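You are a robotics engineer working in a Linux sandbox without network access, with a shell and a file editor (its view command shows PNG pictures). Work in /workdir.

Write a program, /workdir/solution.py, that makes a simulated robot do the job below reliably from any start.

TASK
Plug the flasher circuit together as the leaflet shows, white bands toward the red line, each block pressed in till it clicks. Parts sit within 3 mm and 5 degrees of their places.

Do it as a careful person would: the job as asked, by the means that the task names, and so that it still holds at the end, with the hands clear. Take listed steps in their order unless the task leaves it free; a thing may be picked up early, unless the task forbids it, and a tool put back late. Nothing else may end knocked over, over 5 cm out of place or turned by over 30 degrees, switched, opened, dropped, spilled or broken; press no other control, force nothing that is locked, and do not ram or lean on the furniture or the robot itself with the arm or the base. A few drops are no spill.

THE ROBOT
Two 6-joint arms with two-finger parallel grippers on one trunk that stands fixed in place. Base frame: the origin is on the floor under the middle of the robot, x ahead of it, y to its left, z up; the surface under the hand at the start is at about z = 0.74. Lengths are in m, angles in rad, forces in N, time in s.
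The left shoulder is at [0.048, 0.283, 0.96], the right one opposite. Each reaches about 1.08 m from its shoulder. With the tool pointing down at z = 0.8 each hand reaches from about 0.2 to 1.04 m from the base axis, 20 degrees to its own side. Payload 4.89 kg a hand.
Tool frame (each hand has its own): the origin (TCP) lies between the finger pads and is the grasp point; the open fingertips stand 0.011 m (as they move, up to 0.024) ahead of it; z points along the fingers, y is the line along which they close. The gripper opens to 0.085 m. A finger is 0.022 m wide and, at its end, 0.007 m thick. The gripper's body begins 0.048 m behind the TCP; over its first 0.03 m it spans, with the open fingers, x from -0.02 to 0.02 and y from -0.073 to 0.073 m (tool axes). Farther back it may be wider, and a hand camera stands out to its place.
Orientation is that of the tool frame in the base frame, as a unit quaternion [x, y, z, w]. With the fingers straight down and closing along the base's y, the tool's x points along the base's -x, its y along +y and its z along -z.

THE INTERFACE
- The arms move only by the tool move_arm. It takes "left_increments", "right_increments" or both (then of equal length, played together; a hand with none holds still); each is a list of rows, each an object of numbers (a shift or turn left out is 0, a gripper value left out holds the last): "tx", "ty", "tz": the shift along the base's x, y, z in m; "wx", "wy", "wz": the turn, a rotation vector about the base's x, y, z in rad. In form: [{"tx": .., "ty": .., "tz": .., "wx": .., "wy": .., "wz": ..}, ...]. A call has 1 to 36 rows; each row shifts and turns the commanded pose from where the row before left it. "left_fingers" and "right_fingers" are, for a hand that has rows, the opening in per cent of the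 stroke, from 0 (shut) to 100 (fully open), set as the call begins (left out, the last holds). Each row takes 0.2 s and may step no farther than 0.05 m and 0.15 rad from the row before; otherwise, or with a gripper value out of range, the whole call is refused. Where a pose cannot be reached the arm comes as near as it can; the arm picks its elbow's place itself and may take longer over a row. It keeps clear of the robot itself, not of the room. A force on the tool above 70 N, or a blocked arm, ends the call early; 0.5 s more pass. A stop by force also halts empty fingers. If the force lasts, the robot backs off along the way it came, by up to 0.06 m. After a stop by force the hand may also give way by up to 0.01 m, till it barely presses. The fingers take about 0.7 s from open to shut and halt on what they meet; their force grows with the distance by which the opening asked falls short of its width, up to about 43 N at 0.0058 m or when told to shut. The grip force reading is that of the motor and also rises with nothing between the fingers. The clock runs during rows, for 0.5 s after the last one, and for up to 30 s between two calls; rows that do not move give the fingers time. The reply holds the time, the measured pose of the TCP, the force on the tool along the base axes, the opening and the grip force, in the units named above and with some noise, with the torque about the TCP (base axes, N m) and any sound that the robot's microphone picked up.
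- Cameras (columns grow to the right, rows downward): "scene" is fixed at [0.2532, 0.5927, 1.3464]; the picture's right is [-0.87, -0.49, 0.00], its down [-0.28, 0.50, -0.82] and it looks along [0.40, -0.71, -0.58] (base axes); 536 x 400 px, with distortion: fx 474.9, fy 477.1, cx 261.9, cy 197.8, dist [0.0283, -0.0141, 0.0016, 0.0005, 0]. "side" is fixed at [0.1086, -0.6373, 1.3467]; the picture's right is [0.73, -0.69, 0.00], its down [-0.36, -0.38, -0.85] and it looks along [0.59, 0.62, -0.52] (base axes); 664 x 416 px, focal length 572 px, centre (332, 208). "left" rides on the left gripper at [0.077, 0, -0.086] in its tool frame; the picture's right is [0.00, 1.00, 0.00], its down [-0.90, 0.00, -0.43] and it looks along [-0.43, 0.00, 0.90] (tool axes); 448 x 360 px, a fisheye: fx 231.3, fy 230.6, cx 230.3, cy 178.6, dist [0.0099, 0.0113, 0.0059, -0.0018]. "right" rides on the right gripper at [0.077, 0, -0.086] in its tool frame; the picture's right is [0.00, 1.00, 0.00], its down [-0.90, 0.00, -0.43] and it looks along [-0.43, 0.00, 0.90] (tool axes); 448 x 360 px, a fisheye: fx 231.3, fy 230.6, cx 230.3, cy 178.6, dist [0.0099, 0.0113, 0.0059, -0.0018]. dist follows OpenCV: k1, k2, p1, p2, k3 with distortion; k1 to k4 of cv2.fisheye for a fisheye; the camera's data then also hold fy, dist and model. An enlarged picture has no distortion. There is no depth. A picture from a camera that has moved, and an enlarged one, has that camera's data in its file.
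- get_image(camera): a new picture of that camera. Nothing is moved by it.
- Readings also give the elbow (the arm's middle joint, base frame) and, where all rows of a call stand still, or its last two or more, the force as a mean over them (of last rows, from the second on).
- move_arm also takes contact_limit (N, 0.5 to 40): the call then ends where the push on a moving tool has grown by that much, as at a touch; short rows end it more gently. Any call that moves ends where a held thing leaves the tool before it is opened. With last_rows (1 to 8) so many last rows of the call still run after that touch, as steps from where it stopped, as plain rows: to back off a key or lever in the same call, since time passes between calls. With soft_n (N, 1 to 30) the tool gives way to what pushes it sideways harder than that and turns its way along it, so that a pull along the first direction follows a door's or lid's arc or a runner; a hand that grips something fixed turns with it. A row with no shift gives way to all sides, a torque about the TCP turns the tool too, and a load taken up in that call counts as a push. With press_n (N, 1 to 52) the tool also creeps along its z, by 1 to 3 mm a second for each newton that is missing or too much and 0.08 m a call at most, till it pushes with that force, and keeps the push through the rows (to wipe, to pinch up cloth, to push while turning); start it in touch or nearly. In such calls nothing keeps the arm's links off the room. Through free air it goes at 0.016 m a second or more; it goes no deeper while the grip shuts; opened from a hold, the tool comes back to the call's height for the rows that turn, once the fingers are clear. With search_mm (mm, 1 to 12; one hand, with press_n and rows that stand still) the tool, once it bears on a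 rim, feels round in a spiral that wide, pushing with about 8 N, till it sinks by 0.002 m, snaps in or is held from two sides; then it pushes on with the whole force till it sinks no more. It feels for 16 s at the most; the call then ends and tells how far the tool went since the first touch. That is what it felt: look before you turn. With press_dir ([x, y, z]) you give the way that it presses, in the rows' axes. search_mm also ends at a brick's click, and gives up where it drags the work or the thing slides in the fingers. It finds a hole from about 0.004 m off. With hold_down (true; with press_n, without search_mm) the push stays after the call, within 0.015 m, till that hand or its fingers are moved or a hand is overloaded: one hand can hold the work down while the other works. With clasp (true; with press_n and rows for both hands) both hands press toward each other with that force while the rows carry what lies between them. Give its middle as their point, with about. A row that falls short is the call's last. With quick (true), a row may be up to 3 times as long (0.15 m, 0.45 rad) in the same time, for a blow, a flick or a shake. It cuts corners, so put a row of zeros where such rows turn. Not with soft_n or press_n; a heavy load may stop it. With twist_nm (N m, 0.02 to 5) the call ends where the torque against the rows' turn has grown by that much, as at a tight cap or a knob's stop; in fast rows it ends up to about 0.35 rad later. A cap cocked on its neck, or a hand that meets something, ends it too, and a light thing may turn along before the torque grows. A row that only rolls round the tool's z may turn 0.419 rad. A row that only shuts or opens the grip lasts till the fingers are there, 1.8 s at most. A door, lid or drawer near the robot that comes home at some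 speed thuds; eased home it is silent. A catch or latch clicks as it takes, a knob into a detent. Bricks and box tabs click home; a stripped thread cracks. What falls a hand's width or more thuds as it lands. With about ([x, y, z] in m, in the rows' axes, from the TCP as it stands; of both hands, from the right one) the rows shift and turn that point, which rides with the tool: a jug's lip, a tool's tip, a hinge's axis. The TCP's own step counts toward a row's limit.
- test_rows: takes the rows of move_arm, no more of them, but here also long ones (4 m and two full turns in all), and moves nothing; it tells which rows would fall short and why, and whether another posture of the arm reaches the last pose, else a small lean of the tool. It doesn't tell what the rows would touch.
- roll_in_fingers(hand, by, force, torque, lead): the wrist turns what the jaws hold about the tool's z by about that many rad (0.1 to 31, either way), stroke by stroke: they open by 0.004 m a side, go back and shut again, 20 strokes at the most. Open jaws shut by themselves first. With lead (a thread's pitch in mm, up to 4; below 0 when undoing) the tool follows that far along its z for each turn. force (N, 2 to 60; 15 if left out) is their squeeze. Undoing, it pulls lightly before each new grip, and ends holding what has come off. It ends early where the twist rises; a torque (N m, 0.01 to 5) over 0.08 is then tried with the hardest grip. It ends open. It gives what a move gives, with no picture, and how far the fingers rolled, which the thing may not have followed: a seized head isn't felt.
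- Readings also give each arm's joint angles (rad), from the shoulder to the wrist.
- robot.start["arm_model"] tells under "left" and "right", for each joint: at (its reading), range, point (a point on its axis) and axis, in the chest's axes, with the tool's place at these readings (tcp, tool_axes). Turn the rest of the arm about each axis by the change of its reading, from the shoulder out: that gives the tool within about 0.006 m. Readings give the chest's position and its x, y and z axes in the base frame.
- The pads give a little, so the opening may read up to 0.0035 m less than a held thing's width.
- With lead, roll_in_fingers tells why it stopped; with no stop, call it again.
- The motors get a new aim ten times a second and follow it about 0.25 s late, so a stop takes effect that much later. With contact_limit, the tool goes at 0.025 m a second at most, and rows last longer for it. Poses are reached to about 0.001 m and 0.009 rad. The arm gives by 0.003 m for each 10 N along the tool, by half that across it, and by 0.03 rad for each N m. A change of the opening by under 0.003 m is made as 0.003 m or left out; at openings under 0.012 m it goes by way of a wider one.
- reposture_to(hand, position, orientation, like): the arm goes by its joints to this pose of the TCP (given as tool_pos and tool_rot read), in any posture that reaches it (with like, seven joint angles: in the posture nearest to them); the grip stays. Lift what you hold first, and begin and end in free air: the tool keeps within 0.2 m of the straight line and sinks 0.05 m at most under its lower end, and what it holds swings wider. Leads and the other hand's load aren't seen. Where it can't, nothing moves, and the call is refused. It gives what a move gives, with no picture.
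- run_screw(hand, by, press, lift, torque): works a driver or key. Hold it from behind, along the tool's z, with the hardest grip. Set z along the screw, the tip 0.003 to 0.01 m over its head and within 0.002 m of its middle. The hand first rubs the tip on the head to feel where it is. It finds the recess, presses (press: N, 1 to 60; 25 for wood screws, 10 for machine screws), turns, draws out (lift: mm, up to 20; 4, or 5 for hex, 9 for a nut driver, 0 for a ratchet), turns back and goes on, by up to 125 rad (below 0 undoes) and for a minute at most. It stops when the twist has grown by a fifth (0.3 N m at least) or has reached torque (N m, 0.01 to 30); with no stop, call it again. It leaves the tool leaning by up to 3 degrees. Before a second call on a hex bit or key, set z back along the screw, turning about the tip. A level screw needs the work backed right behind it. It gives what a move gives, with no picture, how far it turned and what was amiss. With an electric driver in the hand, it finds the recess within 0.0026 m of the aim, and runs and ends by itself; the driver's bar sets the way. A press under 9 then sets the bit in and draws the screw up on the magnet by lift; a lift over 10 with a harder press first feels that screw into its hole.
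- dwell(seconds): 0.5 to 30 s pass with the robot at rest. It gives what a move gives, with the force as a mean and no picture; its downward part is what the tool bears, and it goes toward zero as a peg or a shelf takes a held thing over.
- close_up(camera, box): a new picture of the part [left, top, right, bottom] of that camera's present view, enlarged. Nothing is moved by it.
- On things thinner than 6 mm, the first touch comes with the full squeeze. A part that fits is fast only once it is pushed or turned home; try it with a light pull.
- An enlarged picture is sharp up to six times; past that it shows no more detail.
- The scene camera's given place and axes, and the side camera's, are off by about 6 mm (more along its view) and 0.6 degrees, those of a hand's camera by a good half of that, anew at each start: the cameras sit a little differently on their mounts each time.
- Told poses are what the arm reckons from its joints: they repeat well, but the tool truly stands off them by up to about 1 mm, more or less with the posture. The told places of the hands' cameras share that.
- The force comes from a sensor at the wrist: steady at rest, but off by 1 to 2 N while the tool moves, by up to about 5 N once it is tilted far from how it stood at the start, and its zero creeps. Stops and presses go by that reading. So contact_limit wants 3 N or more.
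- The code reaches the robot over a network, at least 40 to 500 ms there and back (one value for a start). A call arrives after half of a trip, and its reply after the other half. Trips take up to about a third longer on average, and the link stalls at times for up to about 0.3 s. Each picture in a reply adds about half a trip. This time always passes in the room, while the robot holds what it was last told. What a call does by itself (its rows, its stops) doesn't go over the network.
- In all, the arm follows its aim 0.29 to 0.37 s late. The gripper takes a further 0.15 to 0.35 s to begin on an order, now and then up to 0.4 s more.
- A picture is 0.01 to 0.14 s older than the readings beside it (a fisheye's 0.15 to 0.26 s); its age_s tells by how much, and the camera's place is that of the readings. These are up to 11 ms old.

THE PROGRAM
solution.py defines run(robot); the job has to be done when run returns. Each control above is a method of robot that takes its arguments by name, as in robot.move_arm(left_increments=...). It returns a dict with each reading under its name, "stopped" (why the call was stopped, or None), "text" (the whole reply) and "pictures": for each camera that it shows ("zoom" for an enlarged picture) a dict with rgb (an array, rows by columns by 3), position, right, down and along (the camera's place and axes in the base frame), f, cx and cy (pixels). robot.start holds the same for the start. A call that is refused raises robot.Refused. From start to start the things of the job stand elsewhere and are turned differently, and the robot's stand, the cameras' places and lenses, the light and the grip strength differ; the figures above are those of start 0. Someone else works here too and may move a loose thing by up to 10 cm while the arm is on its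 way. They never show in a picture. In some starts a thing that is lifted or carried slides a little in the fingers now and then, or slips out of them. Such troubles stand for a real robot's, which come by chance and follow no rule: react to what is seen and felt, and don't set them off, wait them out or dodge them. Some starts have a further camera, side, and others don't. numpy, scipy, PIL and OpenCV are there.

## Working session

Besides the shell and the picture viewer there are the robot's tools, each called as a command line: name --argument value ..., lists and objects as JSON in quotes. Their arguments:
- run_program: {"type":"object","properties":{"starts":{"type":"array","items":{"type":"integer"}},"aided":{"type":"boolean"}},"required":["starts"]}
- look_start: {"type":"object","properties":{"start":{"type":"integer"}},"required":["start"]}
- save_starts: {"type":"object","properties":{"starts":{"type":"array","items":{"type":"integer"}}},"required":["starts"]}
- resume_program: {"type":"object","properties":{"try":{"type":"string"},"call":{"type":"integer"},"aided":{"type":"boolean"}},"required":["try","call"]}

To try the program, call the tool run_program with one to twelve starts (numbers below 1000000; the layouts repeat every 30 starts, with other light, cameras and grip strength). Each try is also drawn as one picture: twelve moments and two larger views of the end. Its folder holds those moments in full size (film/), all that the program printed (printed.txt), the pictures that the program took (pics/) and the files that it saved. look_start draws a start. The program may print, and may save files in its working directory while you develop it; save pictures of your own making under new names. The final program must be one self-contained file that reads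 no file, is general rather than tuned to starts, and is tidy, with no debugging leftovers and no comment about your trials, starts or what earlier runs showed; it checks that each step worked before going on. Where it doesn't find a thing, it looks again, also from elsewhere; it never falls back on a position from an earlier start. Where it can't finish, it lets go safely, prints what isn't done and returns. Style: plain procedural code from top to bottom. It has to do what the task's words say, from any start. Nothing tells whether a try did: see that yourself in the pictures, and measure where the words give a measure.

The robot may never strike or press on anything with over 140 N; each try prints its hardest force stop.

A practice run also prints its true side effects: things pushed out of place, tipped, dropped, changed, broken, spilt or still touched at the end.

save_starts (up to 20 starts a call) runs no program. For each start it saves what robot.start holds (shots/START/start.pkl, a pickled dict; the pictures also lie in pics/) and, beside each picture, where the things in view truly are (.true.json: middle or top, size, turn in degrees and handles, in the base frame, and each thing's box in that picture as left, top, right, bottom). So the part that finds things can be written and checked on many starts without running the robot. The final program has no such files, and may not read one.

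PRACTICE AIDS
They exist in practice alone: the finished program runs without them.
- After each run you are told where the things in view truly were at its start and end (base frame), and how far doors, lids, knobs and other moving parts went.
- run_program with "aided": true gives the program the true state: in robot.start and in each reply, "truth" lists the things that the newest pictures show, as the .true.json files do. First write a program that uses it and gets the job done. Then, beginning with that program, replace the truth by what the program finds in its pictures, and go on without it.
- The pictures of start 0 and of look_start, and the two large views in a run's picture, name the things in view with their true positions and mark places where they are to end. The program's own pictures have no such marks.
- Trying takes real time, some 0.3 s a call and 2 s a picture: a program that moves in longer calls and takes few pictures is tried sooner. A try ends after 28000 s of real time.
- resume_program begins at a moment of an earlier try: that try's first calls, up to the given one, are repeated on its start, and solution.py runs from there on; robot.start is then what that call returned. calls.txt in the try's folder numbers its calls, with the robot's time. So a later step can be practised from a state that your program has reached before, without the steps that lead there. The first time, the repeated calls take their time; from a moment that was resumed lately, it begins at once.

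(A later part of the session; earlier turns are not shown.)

View /workdir/v/a.png

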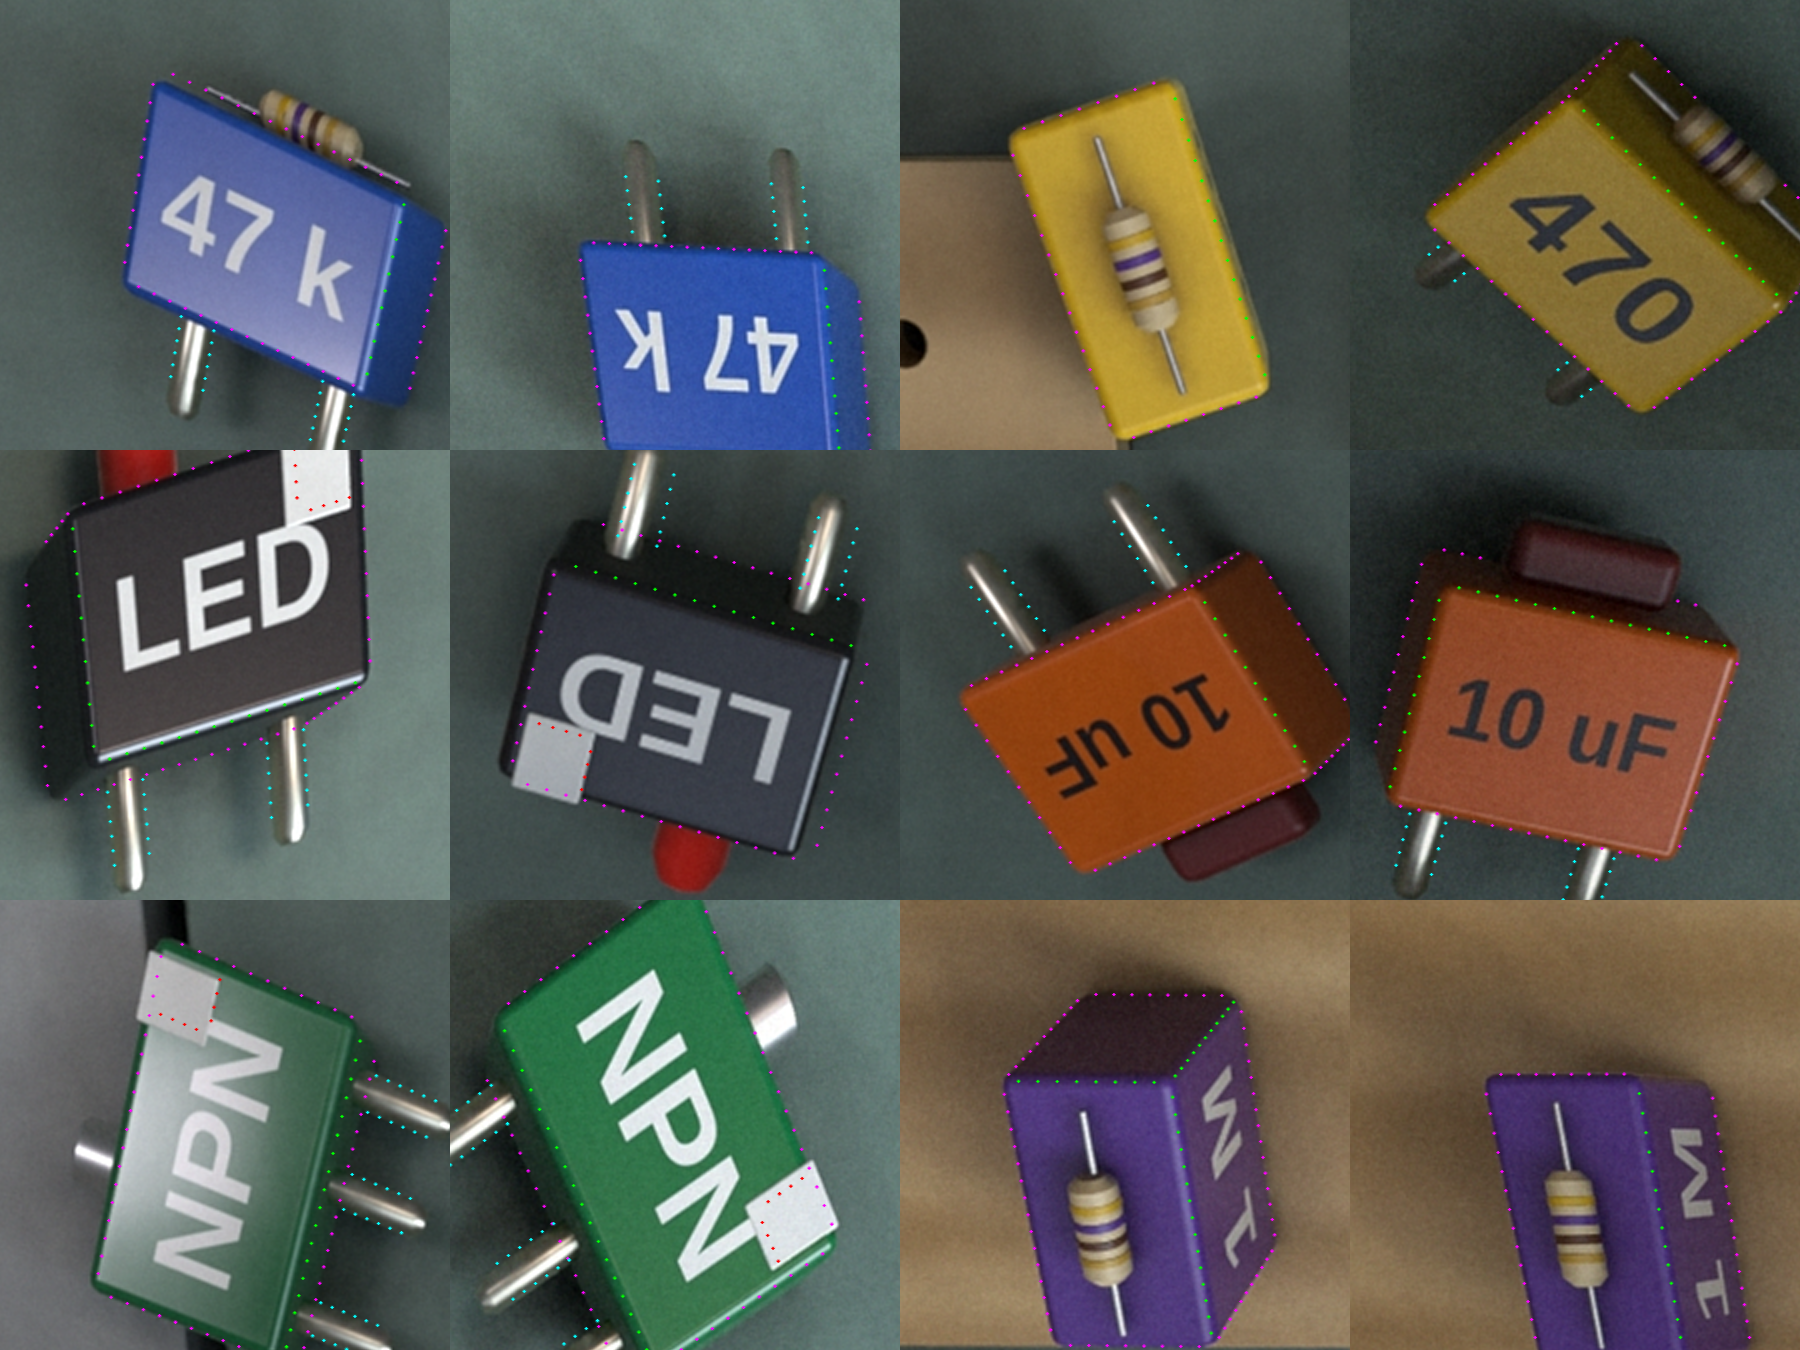

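```bash
cd /workdir && ls && ls src dev runs && cat src/10_base.py
```

```text
dev
pics
runs
shots
solution.py
src
start0
v
dev:
build.sh
collect.py
common.py
fit0.pkl
lib0.py
mont.py
t1.py
t2.py
t3.py
t4.py
t5.py
t6.py
tile.py

runs:
003_start7
004_start0
005_start0
006_start0
007_start0
008_start0
008_start14

src:
10_base.py
20_calib.py
30_blocks.py
"""Plugs the flasher circuit together with two hands.

A block that lies on its side is picked up by its ends and passed to the other
hand, which takes it from the top and presses it into its socket. Everything is
located with the hand cameras, which are first calibrated on the panel's print.
A pose is a 4 x 4 matrix in the base frame; lengths are in metres.
"""
import functools
import itertools

import cv2
import numpy as np
from scipy.optimize import least_squares
from scipy.spatial.transform import Rotation

MM = 0.001
HANDS = ("left", "right")
OTHER = {"left": "right", "right": "left"}
SIDE = {"left": 1.0, "right": -1.0}
UP = np.array([0.0, 0.0, 1.0])
DOWN = np.diag([-1.0, 1.0, -1.0])
STROKE = 0.085
NOMINAL_TABLE = 0.74

# Panel frame: origin in the middle of its top, y toward the red line.
PANEL_SIZE = np.array([264, 214, 24]) * MM
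POSTS = np.array([[-118, 90], [-118, -92]]) * MM
TRACES = np.array(
    [[-108, 90, 90, 90], [-108, -92, 90, -92]]
    + [[s * x0, y0, s * x1, y1] for s in (-1, 1) for x0, y0, x1, y1 in (
        (90, 88, 90, 75), (30, 88, 30, 75), (90, 45, 90, 29), (30, 45, 30, -18),
        (90, -1, 90, -40), (90, -76, 90, -90), (88, -20, 72, -20), (43, -20, 32, -20),
        (27, -22, 4, -35.6), (-4, -40.4, -27, -54.2), (32, -56, 85, -56))]) * MM
# The leaflet's steps in their order: kind of block, and name, x, y and turn of its sockets.
LEAFLET = (
    ("blue", (("R2", -30, 60, 90), ("R3", 30, 60, 90))),
    ("yellow", (("R1", -90, 60, 90), ("R4", 90, 60, 90))),
    ("lamp", (("D1", -90, 14, 90), ("D2", 90, 14, 90))),
    ("capacitor", (("C1", -57.5, -20, 0), ("C2", 57.5, -20, 0))),
    ("transistor", (("T1", -90, -58, 90), ("T2", 90, -58, 90))),
)

# Block frame: origin in the middle of the body, x toward the white band, pins along -z.
HALF_WIDTH, HALF_HEIGHT, PIN_LENGTH, PIN_RADIUS, BEVEL = np.array([9, 12, 12, 2, 1.2]) * MM
KINDS = ("blue", "yellow", "lamp", "capacitor", "transistor", "purple")
BANDED = ("lamp", "transistor")
HALF_LENGTH = {kind: (19 if kind == "transistor" else 16) * MM for kind in KINDS}
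PINS = {kind: np.array([13, 2, -13] if kind == "transistor" else [9.5, -9.5]) * MM for kind in KINDS}
# The white band: its two edges from the block's end, and how far it reaches down the sides.
BAND = np.array([7.5, 0.5, 7]) * MM
# The part on a block's top: its x, half length, half width and height in mm, and its colour.
PARTS = {kind: ((0, 6, 2.5, 5), "tan") for kind in ("blue", "yellow", "purple")}
PARTS.update(lamp=((-4, 3, 3, 10), "red"), capacitor=((0, 9, 3, 7), "red"), transistor=((-3, 3.5, 3.5, 6), "grey"))
# Brightness and two colour differences, weighted so that shadows count for less than paint.
CONTRAST = np.array([[0.33, 0.33, 0.33], [1.0, -1.0, 0.0], [0.5, 0.5, -1.0]])


# ---------------------------------------------------------------- geometry

def turn(vector):
    return Rotation.from_rotvec(vector).as_matrix()


def rotvec(matrix):
    return Rotation.from_matrix(matrix[:3, :3]).as_rotvec()


def pose_of(position=(0, 0, 0), axes=np.eye(3)):
    pose = np.eye(4)
    pose[:3, :3], pose[:3, 3] = axes, position
    return pose


def flat_pose(x, y, z, yaw):
    return pose_of((x, y, z), turn(UP * yaw))


def twist_pose(twist):
    return pose_of(twist[:3], turn(twist[3:]))


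def shifted(pose, offset):
    return pose_of(pose[:3, 3] + offset, pose[:3, :3])


def yaw_of(pose):
    return np.arctan2(pose[1, 0], pose[0, 0])


def wrap(angle):
    return (angle + np.pi) % (2 * np.pi) - np.pi


def unit(vectors):
    return vectors / (np.linalg.norm(vectors, axis=-1, keepdims=True) + 1e-12)


def to_base(pose, points):
    return points @ pose[:3, :3].T + pose[:3, 3]


def to_local(pose, points):
    return (points - pose[:3, 3]) @ pose[:3, :3]


def apart(a, b):
    return np.linalg.norm(a[:3, 3] - b[:3, 3])


def grid(*axes):
    return np.stack(np.meshgrid(*axes, indexing="ij"), -1).reshape(-1, len(axes)).astype(float)


def spread(low, high, step):
    return np.linspace(low, high, int(np.ceil((high - low) / step - 1e-6)) + 1)


def tool_pose(position, yaw=0.0, tilt=(0, 0, 0)):
    """The fingers point down, turned by yaw and then leaned by the rotation vector tilt."""
    return pose_of(position, turn(tilt) @ turn(UP * yaw) @ DOWN)


def yaw_and_tilt(pose):
    axis = np.cross(-UP, pose[:3, 2])
    tilt = unit(axis) * np.arctan2(np.linalg.norm(axis), -pose[2, 2])
    return yaw_of(turn(-tilt) @ pose[:3, :3] @ DOWN), tilt


# ---------------------------------------------------------------- arms

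def arm_chain(model, joints):
    """The tool's pose in the chest's axes and its Jacobian at the given joint angles."""
    frame, axes, points = np.eye(4), [], []
    for axis, point, angle in zip(np.array(model["axis"]), np.array(model["point"]), joints - model["at"]):
        axes.append(frame[:3, :3] @ axis)
        points.append(to_base(frame, point))
        rotation = cv2.Rodrigues(axis * angle)[0]
        frame = frame @ pose_of(point - rotation @ point, rotation)
    tool = frame @ pose_of(model["tcp"], np.array(model["tool_axes"]).T)
    return tool, np.hstack([np.cross(axes, tool[:3, 3] - points), axes]).T


def solve_joints(job, hand, pose):
    """Joint angles for the pose in the arm's starting posture, or None if it is out of easy reach."""
    model = job["arm_model"][hand]
    goal = np.linalg.inv(job["chest"]) @ pose
    joints = np.array(model["at"])
    joints[6] += yaw_and_tilt(arm_chain(model, joints)[0])[0] * -job["roll_sign"][hand]
    joints[6] += yaw_and_tilt(goal)[0] * job["roll_sign"][hand]
    for _ in range(30):
        tool, jacobian = arm_chain(model, joints)
        error = np.r_[goal[:3, 3] - tool[:3, 3], rotvec(goal[:3, :3] @ tool[:3, :3].T)]
        if np.abs(error).max() < 5e-4:
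            joints[6] = wrap(joints[6])
            limits = np.array(model["range"])
            free = np.delete(np.minimum(joints - limits[:, 0], limits[:, 1] - joints), 2)
            return joints if free.min() > 0.06 and free[2] > 0.3 else None
        step = jacobian.T @ np.linalg.solve(jacobian @ jacobian.T + 1e-4 * np.eye(6), error)
        joints = joints + step * min(1.0, 0.4 / np.abs(step).max())
    return None


def tool(job, hand):
    reading = job["reading"]
    return pose_of(reading[hand + "_tool_pos"], Rotation.from_quat(reading[hand + "_tool_rot"]).as_matrix())


def width(job, hand):
    return job["reading"][hand + "_gripper_width"]


def force(job, hand):
    return np.array(job["reading"].get(hand + "_mean force") or job["reading"][hand + "_wrist_force"])


def way_to(job, hand, goal, count=None):
    """Poses from the hand's present one to the goal, with the wrist rolling the way it is free to."""
    start = tool(job, hand)
    (yaw0, tilt0), (yaw1, tilt1) = yaw_and_tilt(start), yaw_and_tilt(goal)
    swing = wrap(yaw1 - yaw0)
    joints = solve_joints(job, hand, goal)
    if joints is not None:
        roll = (joints[6] - job["reading"][hand + "_joint angles"][6]) * job["roll_sign"][hand]
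        swing += 2 * np.pi * np.round((roll - swing) / (2 * np.pi))
    if count is None:
        angle = np.hypot(swing, np.linalg.norm(tilt1 - tilt0))
        count = int(np.ceil(max(apart(start, goal) / 0.035, angle / 0.12, 1)))
    return [tool_pose(start[:3, 3] + s * (goal[:3, 3] - start[:3, 3]), yaw0 + s * swing, tilt0 + s * (tilt1 - tilt0))
            for s in np.linspace(0, 1, count + 1)]


def rows_along(poses):
    steps = [np.r_[b[:3, 3] - a[:3, 3], rotvec(b[:3, :3] @ a[:3, :3].T)] for a, b in zip(poses, poses[1:])]
    return [dict(zip(("tx", "ty", "tz", "wx", "wy", "wz"), map(float, step))) for step in steps]


def still(count):
    return [{"tx": 0.0} for _ in range(count)]


def play(job, rows, **options):
    """Plays each hand's rows together; returns why the robot stopped, or None."""
    for first in range(0, max(map(len, rows.values())), 36):
        parts = {hand + "_increments": part[first:first + 36] for hand, part in rows.items()}
        job["reading"] = job["robot"].move_arm(**parts, **options)
        if job["reading"]["stopped"]:
            break
    return job["reading"]["stopped"]


def move(job, goals, **options):
    """Moves the hands named in goals straight to their poses; returns why they stopped, or None."""
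    count = max(len(way_to(job, hand, goal)) for hand, goal in goals.items()) - 1
    rows = {hand: rows_along(way_to(job, hand, goal, count)) + still(2) for hand, goal in goals.items()}
    return play(job, rows, **options)


def set_fingers(job, hand, opening):
    play(job, {hand: still(1)}, **{hand + "_fingers": float(np.clip(100 * opening / STROKE, 0, 100))})


def park_pose(job, hand):
    return tool_pose((0.5, 0.48 * SIDE[hand], job["table"] + 0.26))


# ---------------------------------------------------------------- cameras

def project(view, points):
    local = to_local(view["pose"], points)
    x, y, z = local[..., 0], local[..., 1], local[..., 2]
    if view["fisheye"]:
        radius = np.hypot(x, y) + 1e-12
        angle = np.arctan2(radius, z)
        scale = angle * np.polyval(np.r_[view["dist"][::-1], 1.0], angle ** 2) / radius
    else:
        scale = 1 / np.maximum(z, 1e-3)
    return np.stack([view["cx"] + view["f"] * scale * x, view["cy"] + view["fy"] * scale * y], -1)


def in_picture(view, pixels, margin=2):
    rows, columns = view["rgb"].shape[:2]
    return np.all((pixels >= margin) & (pixels <= np.array([columns, rows]) - 1 - margin), -1)


def sample(image, pixels):
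    """Bilinear lookup at pixels, an array of rows by columns by 2."""
    return cv2.remap(image, pixels.astype(np.float32), None, cv2.INTER_LINEAR, borderMode=cv2.BORDER_REPLICATE)


def place_view(job, view):
    """Gives the view the tool's and the camera's pose, by the camera's told pose and the calibration."""
    calibration = job["calibration"][view["hand"]]
    view["tool"] = shifted(view["told"], -calibration["offset"]) @ np.linalg.inv(calibration["told_mount"])
    view["pose"] = view["tool"] @ calibration["mount"]
    return view


def make_view(job, hand, picture):
    axes = np.array([picture["right"], picture["down"], picture["along"]]).T
    fisheye = picture.get("model") == "fisheye"
    shift = 0.0 if fisheye else 0.5
    return place_view(job, {
        "hand": hand, "rgb": np.asarray(picture["rgb"], np.float32), "opening": width(job, hand),
        "told": pose_of(picture["position"], Rotation.from_matrix(axes).as_matrix()),
        "fisheye": fisheye, "dist": picture.get("dist"), "f": picture["f"], "fy": picture.get("fy", picture["f"]),
        "cx": picture["cx"] - shift, "cy": picture["cy"] - shift})


def wide_view(job, hand):
    return make_view(job, hand, job["robot"].get_image(camera=hand)["pictures"][hand])


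def close_view(job, hand, point, radius):
    """An enlarged picture of what lies within radius of the point, or None if that is out of view."""
    lens = dict(job["lens"][hand], pose=tool(job, hand) @ job["calibration"][hand]["mount"])
    middle = project(lens, point)
    if not in_picture(lens, middle, 12):
        return None
    half = max(radius * lens["f"] / np.linalg.norm(point - lens["pose"][:3, 3]), 30)
    size = lens["rgb"].shape[1::-1]
    box = np.r_[np.maximum(middle - half, 0), np.minimum(middle + half, size)]
    reply = job["robot"].close_up(camera=hand, box=[int(round(edge)) for edge in box])
    return make_view(job, hand, reply["pictures"]["zoom"])


def plan_view(view, image, origin, shape, step):
    """The image laid out on the plane z = 0 of the pose origin, rows along its x and columns along its y."""
    points = grid(np.arange(shape[0]) * step, np.arange(shape[1]) * step, [0])
    pixels = project(view, to_base(origin, points)).reshape(*shape, 2)
    return sample(image, pixels), in_picture(view, pixels)


def best_peaks(response, offsets):
    """For each row of response, the offset of its peak (near ones preferred) and the peak's height."""
    inner = response[:, 1:-1]
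    is_peak = (inner >= response[:, :-2]) & (inner > response[:, 2:])
    rating = np.where(is_peak, inner, 0) * np.exp(-0.7 * (offsets[1:-1] / offsets[-1]) ** 2)
    rows, index = np.arange(len(response)), rating.argmax(1) + 1
    before, peak, after = (response[rows, index + k] for k in (-1, 0, 1))
    fraction = np.clip(0.5 * (before - after) / np.minimum(before - 2 * peak + after, -1e-9), -0.5, 0.5)
    return offsets[index] + fraction * (offsets[1] - offsets[0]), np.where(rating.max(1) > 0, peak, 0)


def match_lines(view, pose, points, tangents, targets):
    """Pairs model points with the picture's lines on which the targets lie (all in the model's frame)."""
    pixels = project(view, to_base(pose, targets))
    along = unit(project(view, to_base(pose, targets + tangents * 1e-4)) - pixels)
    scale = np.linalg.norm(to_base(pose, targets) - view["pose"][:3, 3], axis=1) / view["f"]
    return {"view": view, "points": points, "pixels": pixels,
            "normals": along[:, ::-1] * [1, -1] * scale[:, None]}


def line_errors(match, pose, view=None):
    pixels = project(view or match["view"], to_base(pose, match["points"]))
    return np.sum((pixels - match["pixels"]) * match["normals"], 1)


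def fit_pose(matches, pose, prior, sigma, tolerance):
    """Robust fit of a pose to matched lines, drawn toward the prior by sigma (in the prior's axes)."""
    local = np.linalg.inv(prior) @ pose
    twist = np.r_[local[:3, 3], rotvec(local)]
    trust = np.concatenate([match["weights"] for match in matches])

    def errors(twist):
        return np.concatenate([line_errors(match, prior @ twist_pose(twist)) for match in matches])

    error = errors(twist)
    jacobian = np.array([(errors(twist + 1e-5 * axis) - error) / 1e-5 for axis in np.eye(6)]).T
    step, stiffness = np.zeros(6), 1 / np.square(sigma)
    for _ in range(6):
        weights = trust / (1 + ((error + jacobian @ step) / tolerance) ** 2) ** 2 / (3 * tolerance) ** 2
        normal = jacobian.T @ (weights[:, None] * jacobian) + np.diag(stiffness)
        step = -np.linalg.solve(normal, jacobian.T @ (weights * error) + stiffness * twist)
    return prior @ twist_pose(twist + step)


# ---------------------------------------------------------------- panel

def socket_seat(socket):
    """The pose, in the panel's frame, of a block that is home in the socket."""
    _, x, y, angle = socket
    return flat_pose(x * MM, y * MM, HALF_HEIGHT, np.radians(angle))


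def panel_probes():
    """Points on the printed traces and in the holes, with their tangents and half widths."""
    points, tangents, halves = [], [], []
    for x0, y0, x1, y1 in TRACES:
        a, b = np.array([x0, y0, 0]), np.array([x1, y1, 0])
        for s in spread(0, np.linalg.norm(b - a), 4 * MM):
            points.append(a + s * unit(b - a)), tangents.append(unit(b - a)), halves.append(0.8 * MM)
    for kind, sockets in LEAFLET:
        for socket, pin, tangent in itertools.product(sockets, PINS[kind], np.eye(3)[:2]):
            points.append(to_base(socket_seat(socket), np.array([pin, 0, -HALF_HEIGHT])))
            tangents.append(tangent), halves.append(2.1 * MM)
    return np.array(points), np.array(tangents), np.array(halves)


def match_panel(view, pose, reach):
    """Finds the panel's dark traces and holes within reach of where the pose puts them."""
    points, tangents, halves = panel_probes()
    across = np.cross(UP, tangents)
    offsets = np.linspace(-reach, reach, 31)
    blur = max(0.3 * MM * view["f"] / apart(view["pose"], pose), 0.6)
    shade = cv2.GaussianBlur(np.log(view["rgb"][..., 1] + 12), (0, 0), blur)

    def shade_at(multiple, extra=0.0):
        distance = offsets + (halves * multiple + extra)[:, None]
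        return sample(shade, project(view, to_base(pose, points[:, None] + distance[..., None] * across[:, None])))

    gap = max(0.6 * MM, apart(view["pose"], pose) / view["f"])
    left, right = shade_at(-1, -gap) - shade_at(-0.6), shade_at(1, gap) - shade_at(0.6)
    found, height = best_peaks((left + right) / 2 - 0.25 * np.abs(left - right), offsets)
    visible = in_picture(view, project(view, to_base(pose, points)), 6)
    match = match_lines(view, pose, points, tangents, points + found[:, None] * across)
    match["weights"] = visible * np.clip((height - 0.04) / 0.1, 0, 1)
    return match


def refine_panel(view, pose, reach=6 * MM):
    """Fits the panel to one picture; returns its pose, how many probes agree with it, and their match."""
    prior = flat_pose(*pose[:3, 3], yaw_of(pose))
    for reach in (reach, reach, 3 * MM, 2 * MM, 1.2 * MM):
        match = match_panel(view, pose, reach)
        pose = fit_pose([match], pose, prior, [0.02, 0.02, 0.006, 0.005, 0.005, 0.1], reach / 4)
    match["weights"] = match["weights"] * (np.abs(line_errors(match, pose)) < 0.35 * MM)
    return pose, match["weights"].sum(), match


def search_panel(view, height):
    """Looks for the panel's print anywhere on the table; returns its pose or None."""
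    step, half = 2 * MM, 75
    origin = flat_pose(0.25, -0.5, height, 0)
    shade, valid = plan_view(view, np.log(view["rgb"][..., 1] + 12), origin, (800, 1000), step / 2)
    ridges = np.minimum(cv2.morphologyEx(shade, cv2.MORPH_BLACKHAT, np.ones((7, 7))), 0.3) * valid
    ridges = cv2.resize(ridges, None, fx=0.5, fy=0.5, interpolation=cv2.INTER_AREA)
    ridges = cv2.GaussianBlur(ridges, (0, 0), 1.0) - cv2.GaussianBlur(ridges, (0, 0), 4.0)
    guesses = []
    for yaw in np.radians(np.arange(0, 360, 3)):
        pattern = np.zeros((2 * half + 1, 2 * half + 1), np.float32)
        for trace in TRACES:
            ends = trace.reshape(2, 2) @ turn(UP * yaw)[:2, :2].T / step + half
            cv2.line(pattern, *(tuple(map(int, end[::-1] * 16)) for end in ends), 1.0, 1, cv2.LINE_8, 4)
        _, score, _, (column, row) = cv2.minMaxLoc(cv2.matchTemplate(ridges, pattern, cv2.TM_CCORR))
        guesses.append((score / pattern.sum(), yaw, (row + half) * step, (column + half) * step))
    fits = [refine_panel(view, origin @ flat_pose(x, y, 0, yaw + flip))
            for _, yaw, x, y in sorted(guesses)[-4:] for flip in (0, np.pi)]
    pose, agreeing, _ = max(fits, key=lambda fit: fit[1])
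    return pose if agreeing > 110 else None
```

```bash
cd /workdir && cat src/20_calib.py src/30_blocks.py dev/build.sh dev/common.py dev/collect.py dev/t6.py
```

```text
def start_job(robot):
    start = robot.start
    job = {"robot": robot, "reading": start, "arm_model": start["arm_model"], "table": NOMINAL_TABLE,
           "chest": pose_of(start["chest position"], np.array(start["chest axes"]).T),
           "calibration": {}, "lens": {}, "roll_sign": {}, "aim": {}, "white": {}}
    for hand in HANDS:
        job["roll_sign"][hand] = np.sign(job["arm_model"][hand]["axis"][6][2])
        job["aim"][hand] = tool(job, hand)
        job["calibration"][hand] = {"offset": np.zeros(3), "told_mount": np.eye(4), "mount": np.eye(4)}
        job["lens"][hand] = wide_view(job, hand)
        mount = np.linalg.inv(tool(job, hand)) @ job["lens"][hand]["told"]
        job["calibration"][hand].update(told_mount=mount, mount=mount)
    return job


def find_panel(job):
    """Looks for the panel from above the middle of the table, then from further places."""
    height = job["table"] + 0.31
    lookouts = (("left", 0.62, 0.02), ("right", 0.62, -0.12), ("left", 0.68, 0.16), ("right", 0.52, -0.04))
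    for hand, x, y in lookouts:
        move(job, {hand: tool_pose((x, y, height)), OTHER[hand]: park_pose(job, OTHER[hand])})
        pose = search_panel(wide_view(job, hand), job["table"] + PANEL_SIZE[2])
        if pose is not None:
            job["panel"] = flat_pose(*pose[:3, 3], yaw_of(pose))
            return True
    return False


def aim_camera(job, hand, point, distance, yaw=0.0, tilt=(0, 0, 0)):
    """The tool pose at which the point lies a little above the middle of the hand's picture."""
    pose = tool_pose((0, 0, 0), yaw, tilt)
    sight = to_base(pose @ job["calibration"][hand]["mount"], distance * unit(np.array([0, -0.2, 1])))
    return shifted(pose, point - sight)


def panel_white(view, panel):
    """The colour in which this camera sees the panel, which is the reference for all other colours."""
    pixels = project(view, to_base(panel, grid(spread(-0.1, 0.1, 0.01), spread(-0.08, 0.08, 0.01), [0])))
    colours = sample(view["rgb"], pixels[None])[0][in_picture(view, pixels)]
    return np.median(colours / colours.mean(1, keepdims=True).clip(1), 0)


def solve_calibration(job, hand, views, tools):
    """Finds where the camera sits on the hand from views of the panel; returns the panel and the misfit."""
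    calibration = job["calibration"][hand]
    axes = Rotation.from_matrix([t[:3, :3].T @ v["told"][:3, :3] for t, v in zip(tools, views)]).mean().as_matrix()
    system = np.vstack([np.c_[t[:3, :3], np.eye(3)] for t in tools] + [0.2 * np.eye(6)[3:]])
    gaps = np.concatenate([v["told"][:3, 3] - t[:3, 3] for t, v in zip(tools, views)] + [np.zeros(3)])
    solution = np.linalg.lstsq(system, gaps, rcond=None)[0]
    calibration.update(told_mount=pose_of(solution[:3], axes), offset=solution[3:])
    fits = [refine_panel(place_view(job, view), job["panel"], 10 * MM) for view in views]
    if min(agreeing for _, agreeing, _ in fits) < 150:
        return None, np.inf

    def errors(x):
        mount, panel = calibration["told_mount"] @ twist_pose(x[:6]), flat_pose(*x[6:])
        return np.concatenate([match["weights"] * line_errors(match, panel, dict(view, pose=view["tool"] @ mount))
                               for view, (_, _, match) in zip(views, fits)])

    fit = least_squares(errors, np.r_[np.zeros(6), job["panel"][:3, 3], yaw_of(job["panel"])], x_scale=MM)
    calibration["mount"] = calibration["told_mount"] @ twist_pose(fit.x[:6])
    return flat_pose(*fit.x[6:]), np.sqrt(np.mean(fit.fun ** 2))


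def calibrate(job, hand):
    side, middle = SIDE[hand], job["panel"][:3, 3]
    move(job, {OTHER[hand]: park_pose(job, OTHER[hand])})
    views, tools = [], []
    for yaw, lean_x, lean_y in ((0, 0, 0), (0, 0, -0.3), (-1.4, 0, 0), (0, -0.65, 0), (1.4, -0.65, 0), (1.4, 0, 0)):
        pose = aim_camera(job, hand, middle, 0.25, yaw * side, (lean_x * side, lean_y, 0))
        if solve_joints(job, hand, pose) is not None and not move(job, {hand: pose}):
            views.append(close_view(job, hand, middle, 0.11))
            tools.append(tool(job, hand))
    panel, misfit = solve_calibration(job, hand, views, tools) if len(views) >= 4 else (None, np.inf)
    if misfit > 0.5 * MM:
        return False
    job["panel"], job["table"] = panel, panel[2, 3] - PANEL_SIZE[2]
    job["white"][hand] = panel_white(place_view(job, views[0]), panel)
    return True
# ---------------------------------------------------------------- recognising blocks

def box_distance(box, points):
    """Signed distance of the points from a box, given as its pose and its half sizes."""
    gaps = np.abs(to_local(box[0], points)) - box[1]
    return np.linalg.norm(np.maximum(gaps, 0), axis=-1) + np.minimum(gaps.max(-1), 0)


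def hidden_by(box, eye, points):
    """Which of the points the box hides from the eye."""
    start, ray = to_local(box[0], points), (eye - points) @ box[0][:3, :3]
    ray = np.where(np.abs(ray) < 1e-9, 1e-9, ray)
    a, b = (-box[1] - start) / ray, (box[1] - start) / ray
    enter, leave = np.minimum(a, b).max(-1), np.maximum(a, b).min(-1)
    return (enter < leave) & (leave > 0) & (enter < 1)


def part_box(kind):
    """The electronic part on top of a block, as a box in the block's frame."""
    x, half_x, half_y, height = np.array(PARTS[kind][0]) * MM
    return pose_of((x, 0, HALF_HEIGHT + height / 2)), np.array([half_x, half_y, height / 2])


def body_half(kind):
    return np.array([HALF_LENGTH[kind], HALF_WIDTH, HALF_HEIGHT])


def block_boxes(kind, pose):
    """Boxes round the body, the pins and the part of a block."""
    pins = pose_of((0, 0, -HALF_HEIGHT - PIN_LENGTH / 2)), np.array([PINS[kind][0] + PIN_RADIUS, PIN_RADIUS, PIN_LENGTH / 2])
    return [(pose @ local, half) for local, half in ((np.eye(4), body_half(kind)), pins, part_box(kind))]


@functools.cache
def block_edges(kind):
    """Rows of point, tangent, two bounding normals, radius and sort (0 body, 1 pin, 2 band) along a block's edges."""
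    rows, half, axes = [], body_half(kind), np.eye(3)
    x, y, z = axes
    for along, s1, s2 in itertools.product(range(3), (-1, 1), (-1, 1)):
        n1, n2 = s1 * axes[(along + 1) % 3], s2 * axes[(along + 2) % 3]
        for s in spread(-half[along] + 2 * MM, half[along] - 2 * MM, 2 * MM):
            rows.append(np.r_[(n1 + n2) * (half - BEVEL) + s * axes[along], axes[along], n1, n2, BEVEL, 0])
    for pin, depth, side in itertools.product(PINS[kind], spread(1.5 * MM, 9 * MM, 1.5 * MM), (-1, 1)):
        rows.append(np.r_[pin, 0, -HALF_HEIGHT - depth, side * z, np.zeros(6), PIN_RADIUS, 1])
    if kind in BANDED:
        inner, outer, foot = half[0] - BAND[0], half[0] - BAND[1], HALF_HEIGHT - BAND[2]
        for edge, s in itertools.product((inner, outer), spread(-7 * MM, 7 * MM, 2 * MM)):
            rows.append(np.r_[edge, s, HALF_HEIGHT, y, z, z, 0, 2])
        for side, s in itertools.product((-1, 1), (0.2, 0.4, 0.6, 0.8)):
            rows.append(np.r_[inner, side * HALF_WIDTH, foot + s * BAND[2], z, side * y, side * y, 0, 2])
            rows.append(np.r_[inner + s * (outer - inner), side * HALF_WIDTH, foot, x, side * y, side * y, 0, 2])
    return np.array(rows)


def visible_edges(kind, pose, view, covers):
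    """The block's edges that the view shows: points, tangents, normals, sorts (3 is a crease between faces)."""
    rows, eye = block_edges(kind), to_local(pose, view["pose"][:3, 3])
    core, tangents, n1, n2 = rows[:, :12].reshape(-1, 4, 3).transpose(1, 0, 2)
    radius, sorts, sight = rows[:, 12:13], rows[:, 13].astype(int), unit(eye - core)
    facing = (np.sum(n1 * sight, 1) > 0.08).astype(int) + (np.sum(n2 * sight, 1) > 0.08)
    normals = unit(np.cross(tangents, sight))
    normals *= np.where(np.sum(normals * (n1 + n2), 1) < 0, -1, 1)[:, None]
    sorts = np.where((sorts == 0) & (facing == 2), 3, sorts)
    points = core + radius * np.where((sorts == 3)[:, None], unit(n1 + n2), normals)
    seen = np.where(sorts == 1, ~hidden_by((np.eye(4), body_half(kind)), eye, points), facing > 0)
    seen &= ~hidden_by(part_box(kind), eye, points) & (np.abs(np.sum(tangents * sight, 1)) < 0.93)
    world = to_base(pose, points)
    seen &= in_picture(view, project(view, world), 6)
    for cover in covers:
        seen &= ~hidden_by(cover, view["pose"][:3, 3], world)
    return points[seen], tangents[seen], normals[seen], sorts[seen]


def match_block(kind, pose, view, covers, reach):
    """Finds the block's edges within reach of where the pose puts them."""
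    points, tangents, normals, sorts = visible_edges(kind, pose, view, covers)
    if len(points) < 10:
        return None
    offsets = np.linspace(-reach, reach, 25)
    blur = max(0.08 * reach * view["f"] / apart(view["pose"], pose), 0.7)
    image = cv2.GaussianBlur(view["rgb"], (0, 0), blur)
    lines = points[:, None] + offsets[:, None] * normals[:, None]
    profile = np.mean([sample(image, project(view, to_base(pose, lines + s * tangents[:, None])))
                       for s in (-0.6 * MM, 0, 0.6 * MM)], 0)
    slope = np.linalg.norm(np.gradient(profile, offsets / MM, axis=1) @ CONTRAST.T, axis=-1)
    steepness = slope / (profile.mean((1, 2)) + 20)[:, None] * np.hypot(blur * apart(view["pose"], pose) / view["f"], 0.15 * MM) / MM
    found, height = best_peaks(steepness, offsets)
    match = match_lines(view, pose, points, tangents, points + found[:, None] * normals)
    match["sorts"], match["strength"] = sorts, np.clip((height - 0.02) / 0.08, 0, 1)
    match["weights"] = match["strength"] * np.array([1.0, 0.5, 1.5, 0.3])[sorts]
    return match


def refine_block(kind, pose, views, covers, prior, sigma, reaches=(2.5, 1.5, 1.0, 0.8)):
    """Fits a block's edges to the views; returns the pose and the last matches."""
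    for reach in np.array(reaches) * MM:
        matches = [match for view in views if (match := match_block(kind, pose, view, covers, reach))]
        if not matches:
            break
        pose = fit_pose(matches, pose, prior, sigma, reach / 4)
    return pose, matches


def edge_maps(view, point):
    """The view's edge strength in eight directions, on a coarser grid; returns the maps and the grid's scale."""
    scale = min(np.linalg.norm(point - view["pose"][:3, 3]) / view["f"] / (0.5 * MM), 1.0)
    small = cv2.resize(np.log(view["rgb"] + 20), None, fx=scale, fy=scale, interpolation=cv2.INTER_AREA)
    small = cv2.GaussianBlur(small, (0, 0), 0.6) @ CONTRAST.T
    dy, dx = np.gradient(small, axis=(0, 1))
    maps = np.array([np.linalg.norm(dx * np.cos(a) + dy * np.sin(a), axis=-1) for a in np.arange(8) * np.pi / 8])
    maps = np.tanh(np.maximum(maps - 0.7 * np.roll(maps, 4, 0), 0) / 0.12).astype(np.float32)
    return np.array([cv2.GaussianBlur(cv2.dilate(m, np.ones((2, 2))), (0, 0), 0.8) for m in maps]), scale
#!/bin/bash
cd /workdir; python3 - "$@" <<'P'
import glob,sys
parts=[open(f).read().strip('\n') for f in sorted(glob.glob('src/[0-9]*.py'))+sys.argv[1:]]
open('solution.py','w').write('\n\n\n'.join(parts)+'\n')
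P
python3 -c "import ast;ast.parse(open('/workdir/solution.py').read())"
import sys,glob,pickle,json,time,os
src=''.join(open(f).read()+'\n\n' for f in sorted(glob.glob('/workdir/src/[0-9]*.py')))
exec(compile(src,'all_src','exec'))
np.set_printoptions(precision=4,suppress=True,linewidth=170)
def truth(s):
    T={}
    for f in glob.glob(f'/workdir/shots/{s%30}/pics/*.true.json'):
        for t in json.load(open(f))['things']: T[(t['name'],tuple(t['centre']))]=t
    return list(T.values())
def load(f):
    d=pickle.load(open(f,'rb'))
    for k in('calz','sv','z'):
        for v in d[k]: v['rgb']=v['rgb'].astype('f4')
    return d
def old_job(f):
    d=load(f)
    job={'panel':d['panel'],'calibration':{h:{'offset':np.zeros(3),'told_mount':d['mount'][h],'mount':d['mount'][h]} for h in HANDS},'white':{}}
    for h in HANDS:
        vs=[v for v in d['calz'] if v['hand']==h]; ts=[v['tool'] for v in vs]
        P,mis=solve_calibration(job,h,vs,ts); job['panel']=P
        job['white'][h]=panel_white(place_view(job,vs[0]),P)
        print(h,P[:3,3],mis*1e3,job['calibration'][h]['mount'][:3,3]*1e3,job['calibration'][h]['offset']*1e3,job['white'][h])
    job['table']=P[2,3]-PANEL_SIZE[2]
    for k in('calz','sv','z'):
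        for v in d[k]: place_view(job,v)
    return job,d
def tile(ims,n,out,sc=1):
    ims=[np.clip(i,0,255).astype('u1') for i in ims]
    if sc!=1: ims=[cv2.resize(i,None,fx=sc,fy=sc,interpolation=cv2.INTER_AREA if sc<1 else cv2.INTER_CUBIC) for i in ims]
    H=max(i.shape[0] for i in ims);W=max(i.shape[1] for i in ims)
    ims=[np.pad(i,((0,H-i.shape[0]),(0,W-i.shape[1]),(0,0))) for i in ims]
    while len(ims)%n: ims.append(ims[0]*0)
    cv2.imwrite(out,np.vstack([np.hstack(ims[i:i+n]) for i in range(0,len(ims),n)])[:,:,::-1])
def draw(view,kind,pose,covers=(),match=None,sc=1,txt=''):
    im=np.clip(view['rgb'],0,255).astype('u1').copy()
    if sc!=1: im=cv2.resize(im,None,fx=sc,fy=sc,interpolation=cv2.INTER_CUBIC)
    if pose is not None:
        p,t,n,so=visible_edges(kind,pose,view,covers)
        for u,s in zip(project(view,to_base(pose,p)),so):
            cv2.circle(im,tuple(int(round(((a+.5)*sc-.5)*16)) for a in u),16,[(255,0,255),(0,255,255),(255,0,0),(0,255,0)][s],-1,cv2.LINE_AA,4)
    if txt: cv2.putText(im,txt,(3,16),0,0.55,(255,255,0),1,cv2.LINE_AA)
    return im
import pickle
def run(robot):
    job=start_job(robot); out={'cal':[],'calz':[],'sv':[],'z':[],'pre':[],'truth':robot.start['truth']}
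    def pk(v): return dict(v,rgb=v['rgb'].astype('u1'))
    print(find_panel(job)); out['panel']=job['panel']; out['mount']=job['mount']
    c=job['panel'][:3,3]
    for hand in HANDS:
        move(job,{h:park_pose(job,h) for h in HANDS}) if hand=='right' else None
        for p in calibration_poses(job,hand):
            j=solve_joints(job,hand,p)
            st=move(job,{hand:p}); print(hand,st,None if j is None else np.round(j-job['reading'][hand+'_joint angles'],3),np.round(1e3*(tool(job,hand)-p)[:3,3],1))
            out['calz'].append(pk(close_view(job,hand,c,0.11)))
    move(job,{h:park_pose(job,h) for h in HANDS})
    blocks=[t for t in out['truth'] if t['name'].endswith('block')]
    for dx,yl,yr in((-0.03,0.33,-0.14),(0.08,0.33,-0.14),(0.08,0.14,-0.33),(-0.03,0.14,-0.33)):
        print(move(job,{'left':tool_pose((c[0]+dx,c[1]+yl,0.93)),'right':tool_pose((c[0]+dx,c[1]+yr,0.93))}))
        for h in HANDS:
            v=wide_view(job,h); out['sv'].append(pk(v))
            for t in blocks:
                d=np.array(t['centre'])-v['pose'][:3,3]
                if -0.08<d[0]<0.16 and abs(d[1])<0.13:
                    z=close_view(job,h,np.array(t['centre']),0.045)
                    if z: out['z'].append(dict(pk(z),t=t,sv=len(out['sv'])-1))
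    pickle.dump(out,open('data.pkl','wb'))
exec(open('dev/common.py').read())
LY=turn([-np.pi/2,0,0])
def crude(kind,v,c,stances):
    maps,scale=edge_maps(v,c); best=[]
    for R in stances:
      for yaw in np.radians(np.arange(0,360,5)):
        pose=pose_of(c,turn(UP*yaw)@R)
        p,t,n,so=visible_edges(kind,pose,v,[])
        u=project(v,to_base(pose,p)); d=project(v,to_base(pose,p+t*1e-4))-u
        b=np.round((np.arctan2(d[:,1],d[:,0])+np.pi/2)/(np.pi/8)).astype(int)%8
        sh=grid(spread(-.008,.008,.001),spread(-.008,.008,.001),[0]); du=project(v,c+sh)-project(v,c)
        q=np.round((u[None]+du[:,None]+.5)*scale-.5).astype(int).clip(0,maps.shape[1]-1)
        sc=(maps[b[None],q[...,1],q[...,0]]-0.2).sum(1); i=sc.argmax(); best.append((sc[i],shifted(pose,sh[i])))
    return max(best,key=lambda a:a[0])
out=[]
for f in('runs/008_start0/data.pkl','runs/008_start14/data.pkl'):
    job,d=old_job(f)
    for v in d['z']:
        t=v['t']; kind=t['name'].split()[0]; c=np.array(t['centre'])
        if t['tilt']<45: c[2]=0.769
        sc,pose=crude(kind,v,c,[LY,LY.T] if t['tilt']>45 else [np.eye(3)])
        pose,ms=refine_block(kind,pose,[v],[],pose,[.01,.01,.01,.1,.1,.1])
        e=line_errors(ms[0],pose)
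        print(kind,round(sc),(pose[:3,3]-c)*1e3,np.degrees(np.arcsin(pose[2,:3].clip(-1,1))).round(1),[round(float(np.median(abs(e[ms[0]['sorts']==k])))*1e3,2) for k in range(4) if (ms[0]['sorts']==k).any()])
        out.append((kind,v,pose))
pickle.dump(out,open('dev/fit0.pkl','wb'))
sel=[[o for o in out if o[0]==k][:2] for k in KINDS]
tile([draw(v,k,p,sc=2)[200:650,220:670] for s in sel for k,v,p in s],4,'v/a.png')
```

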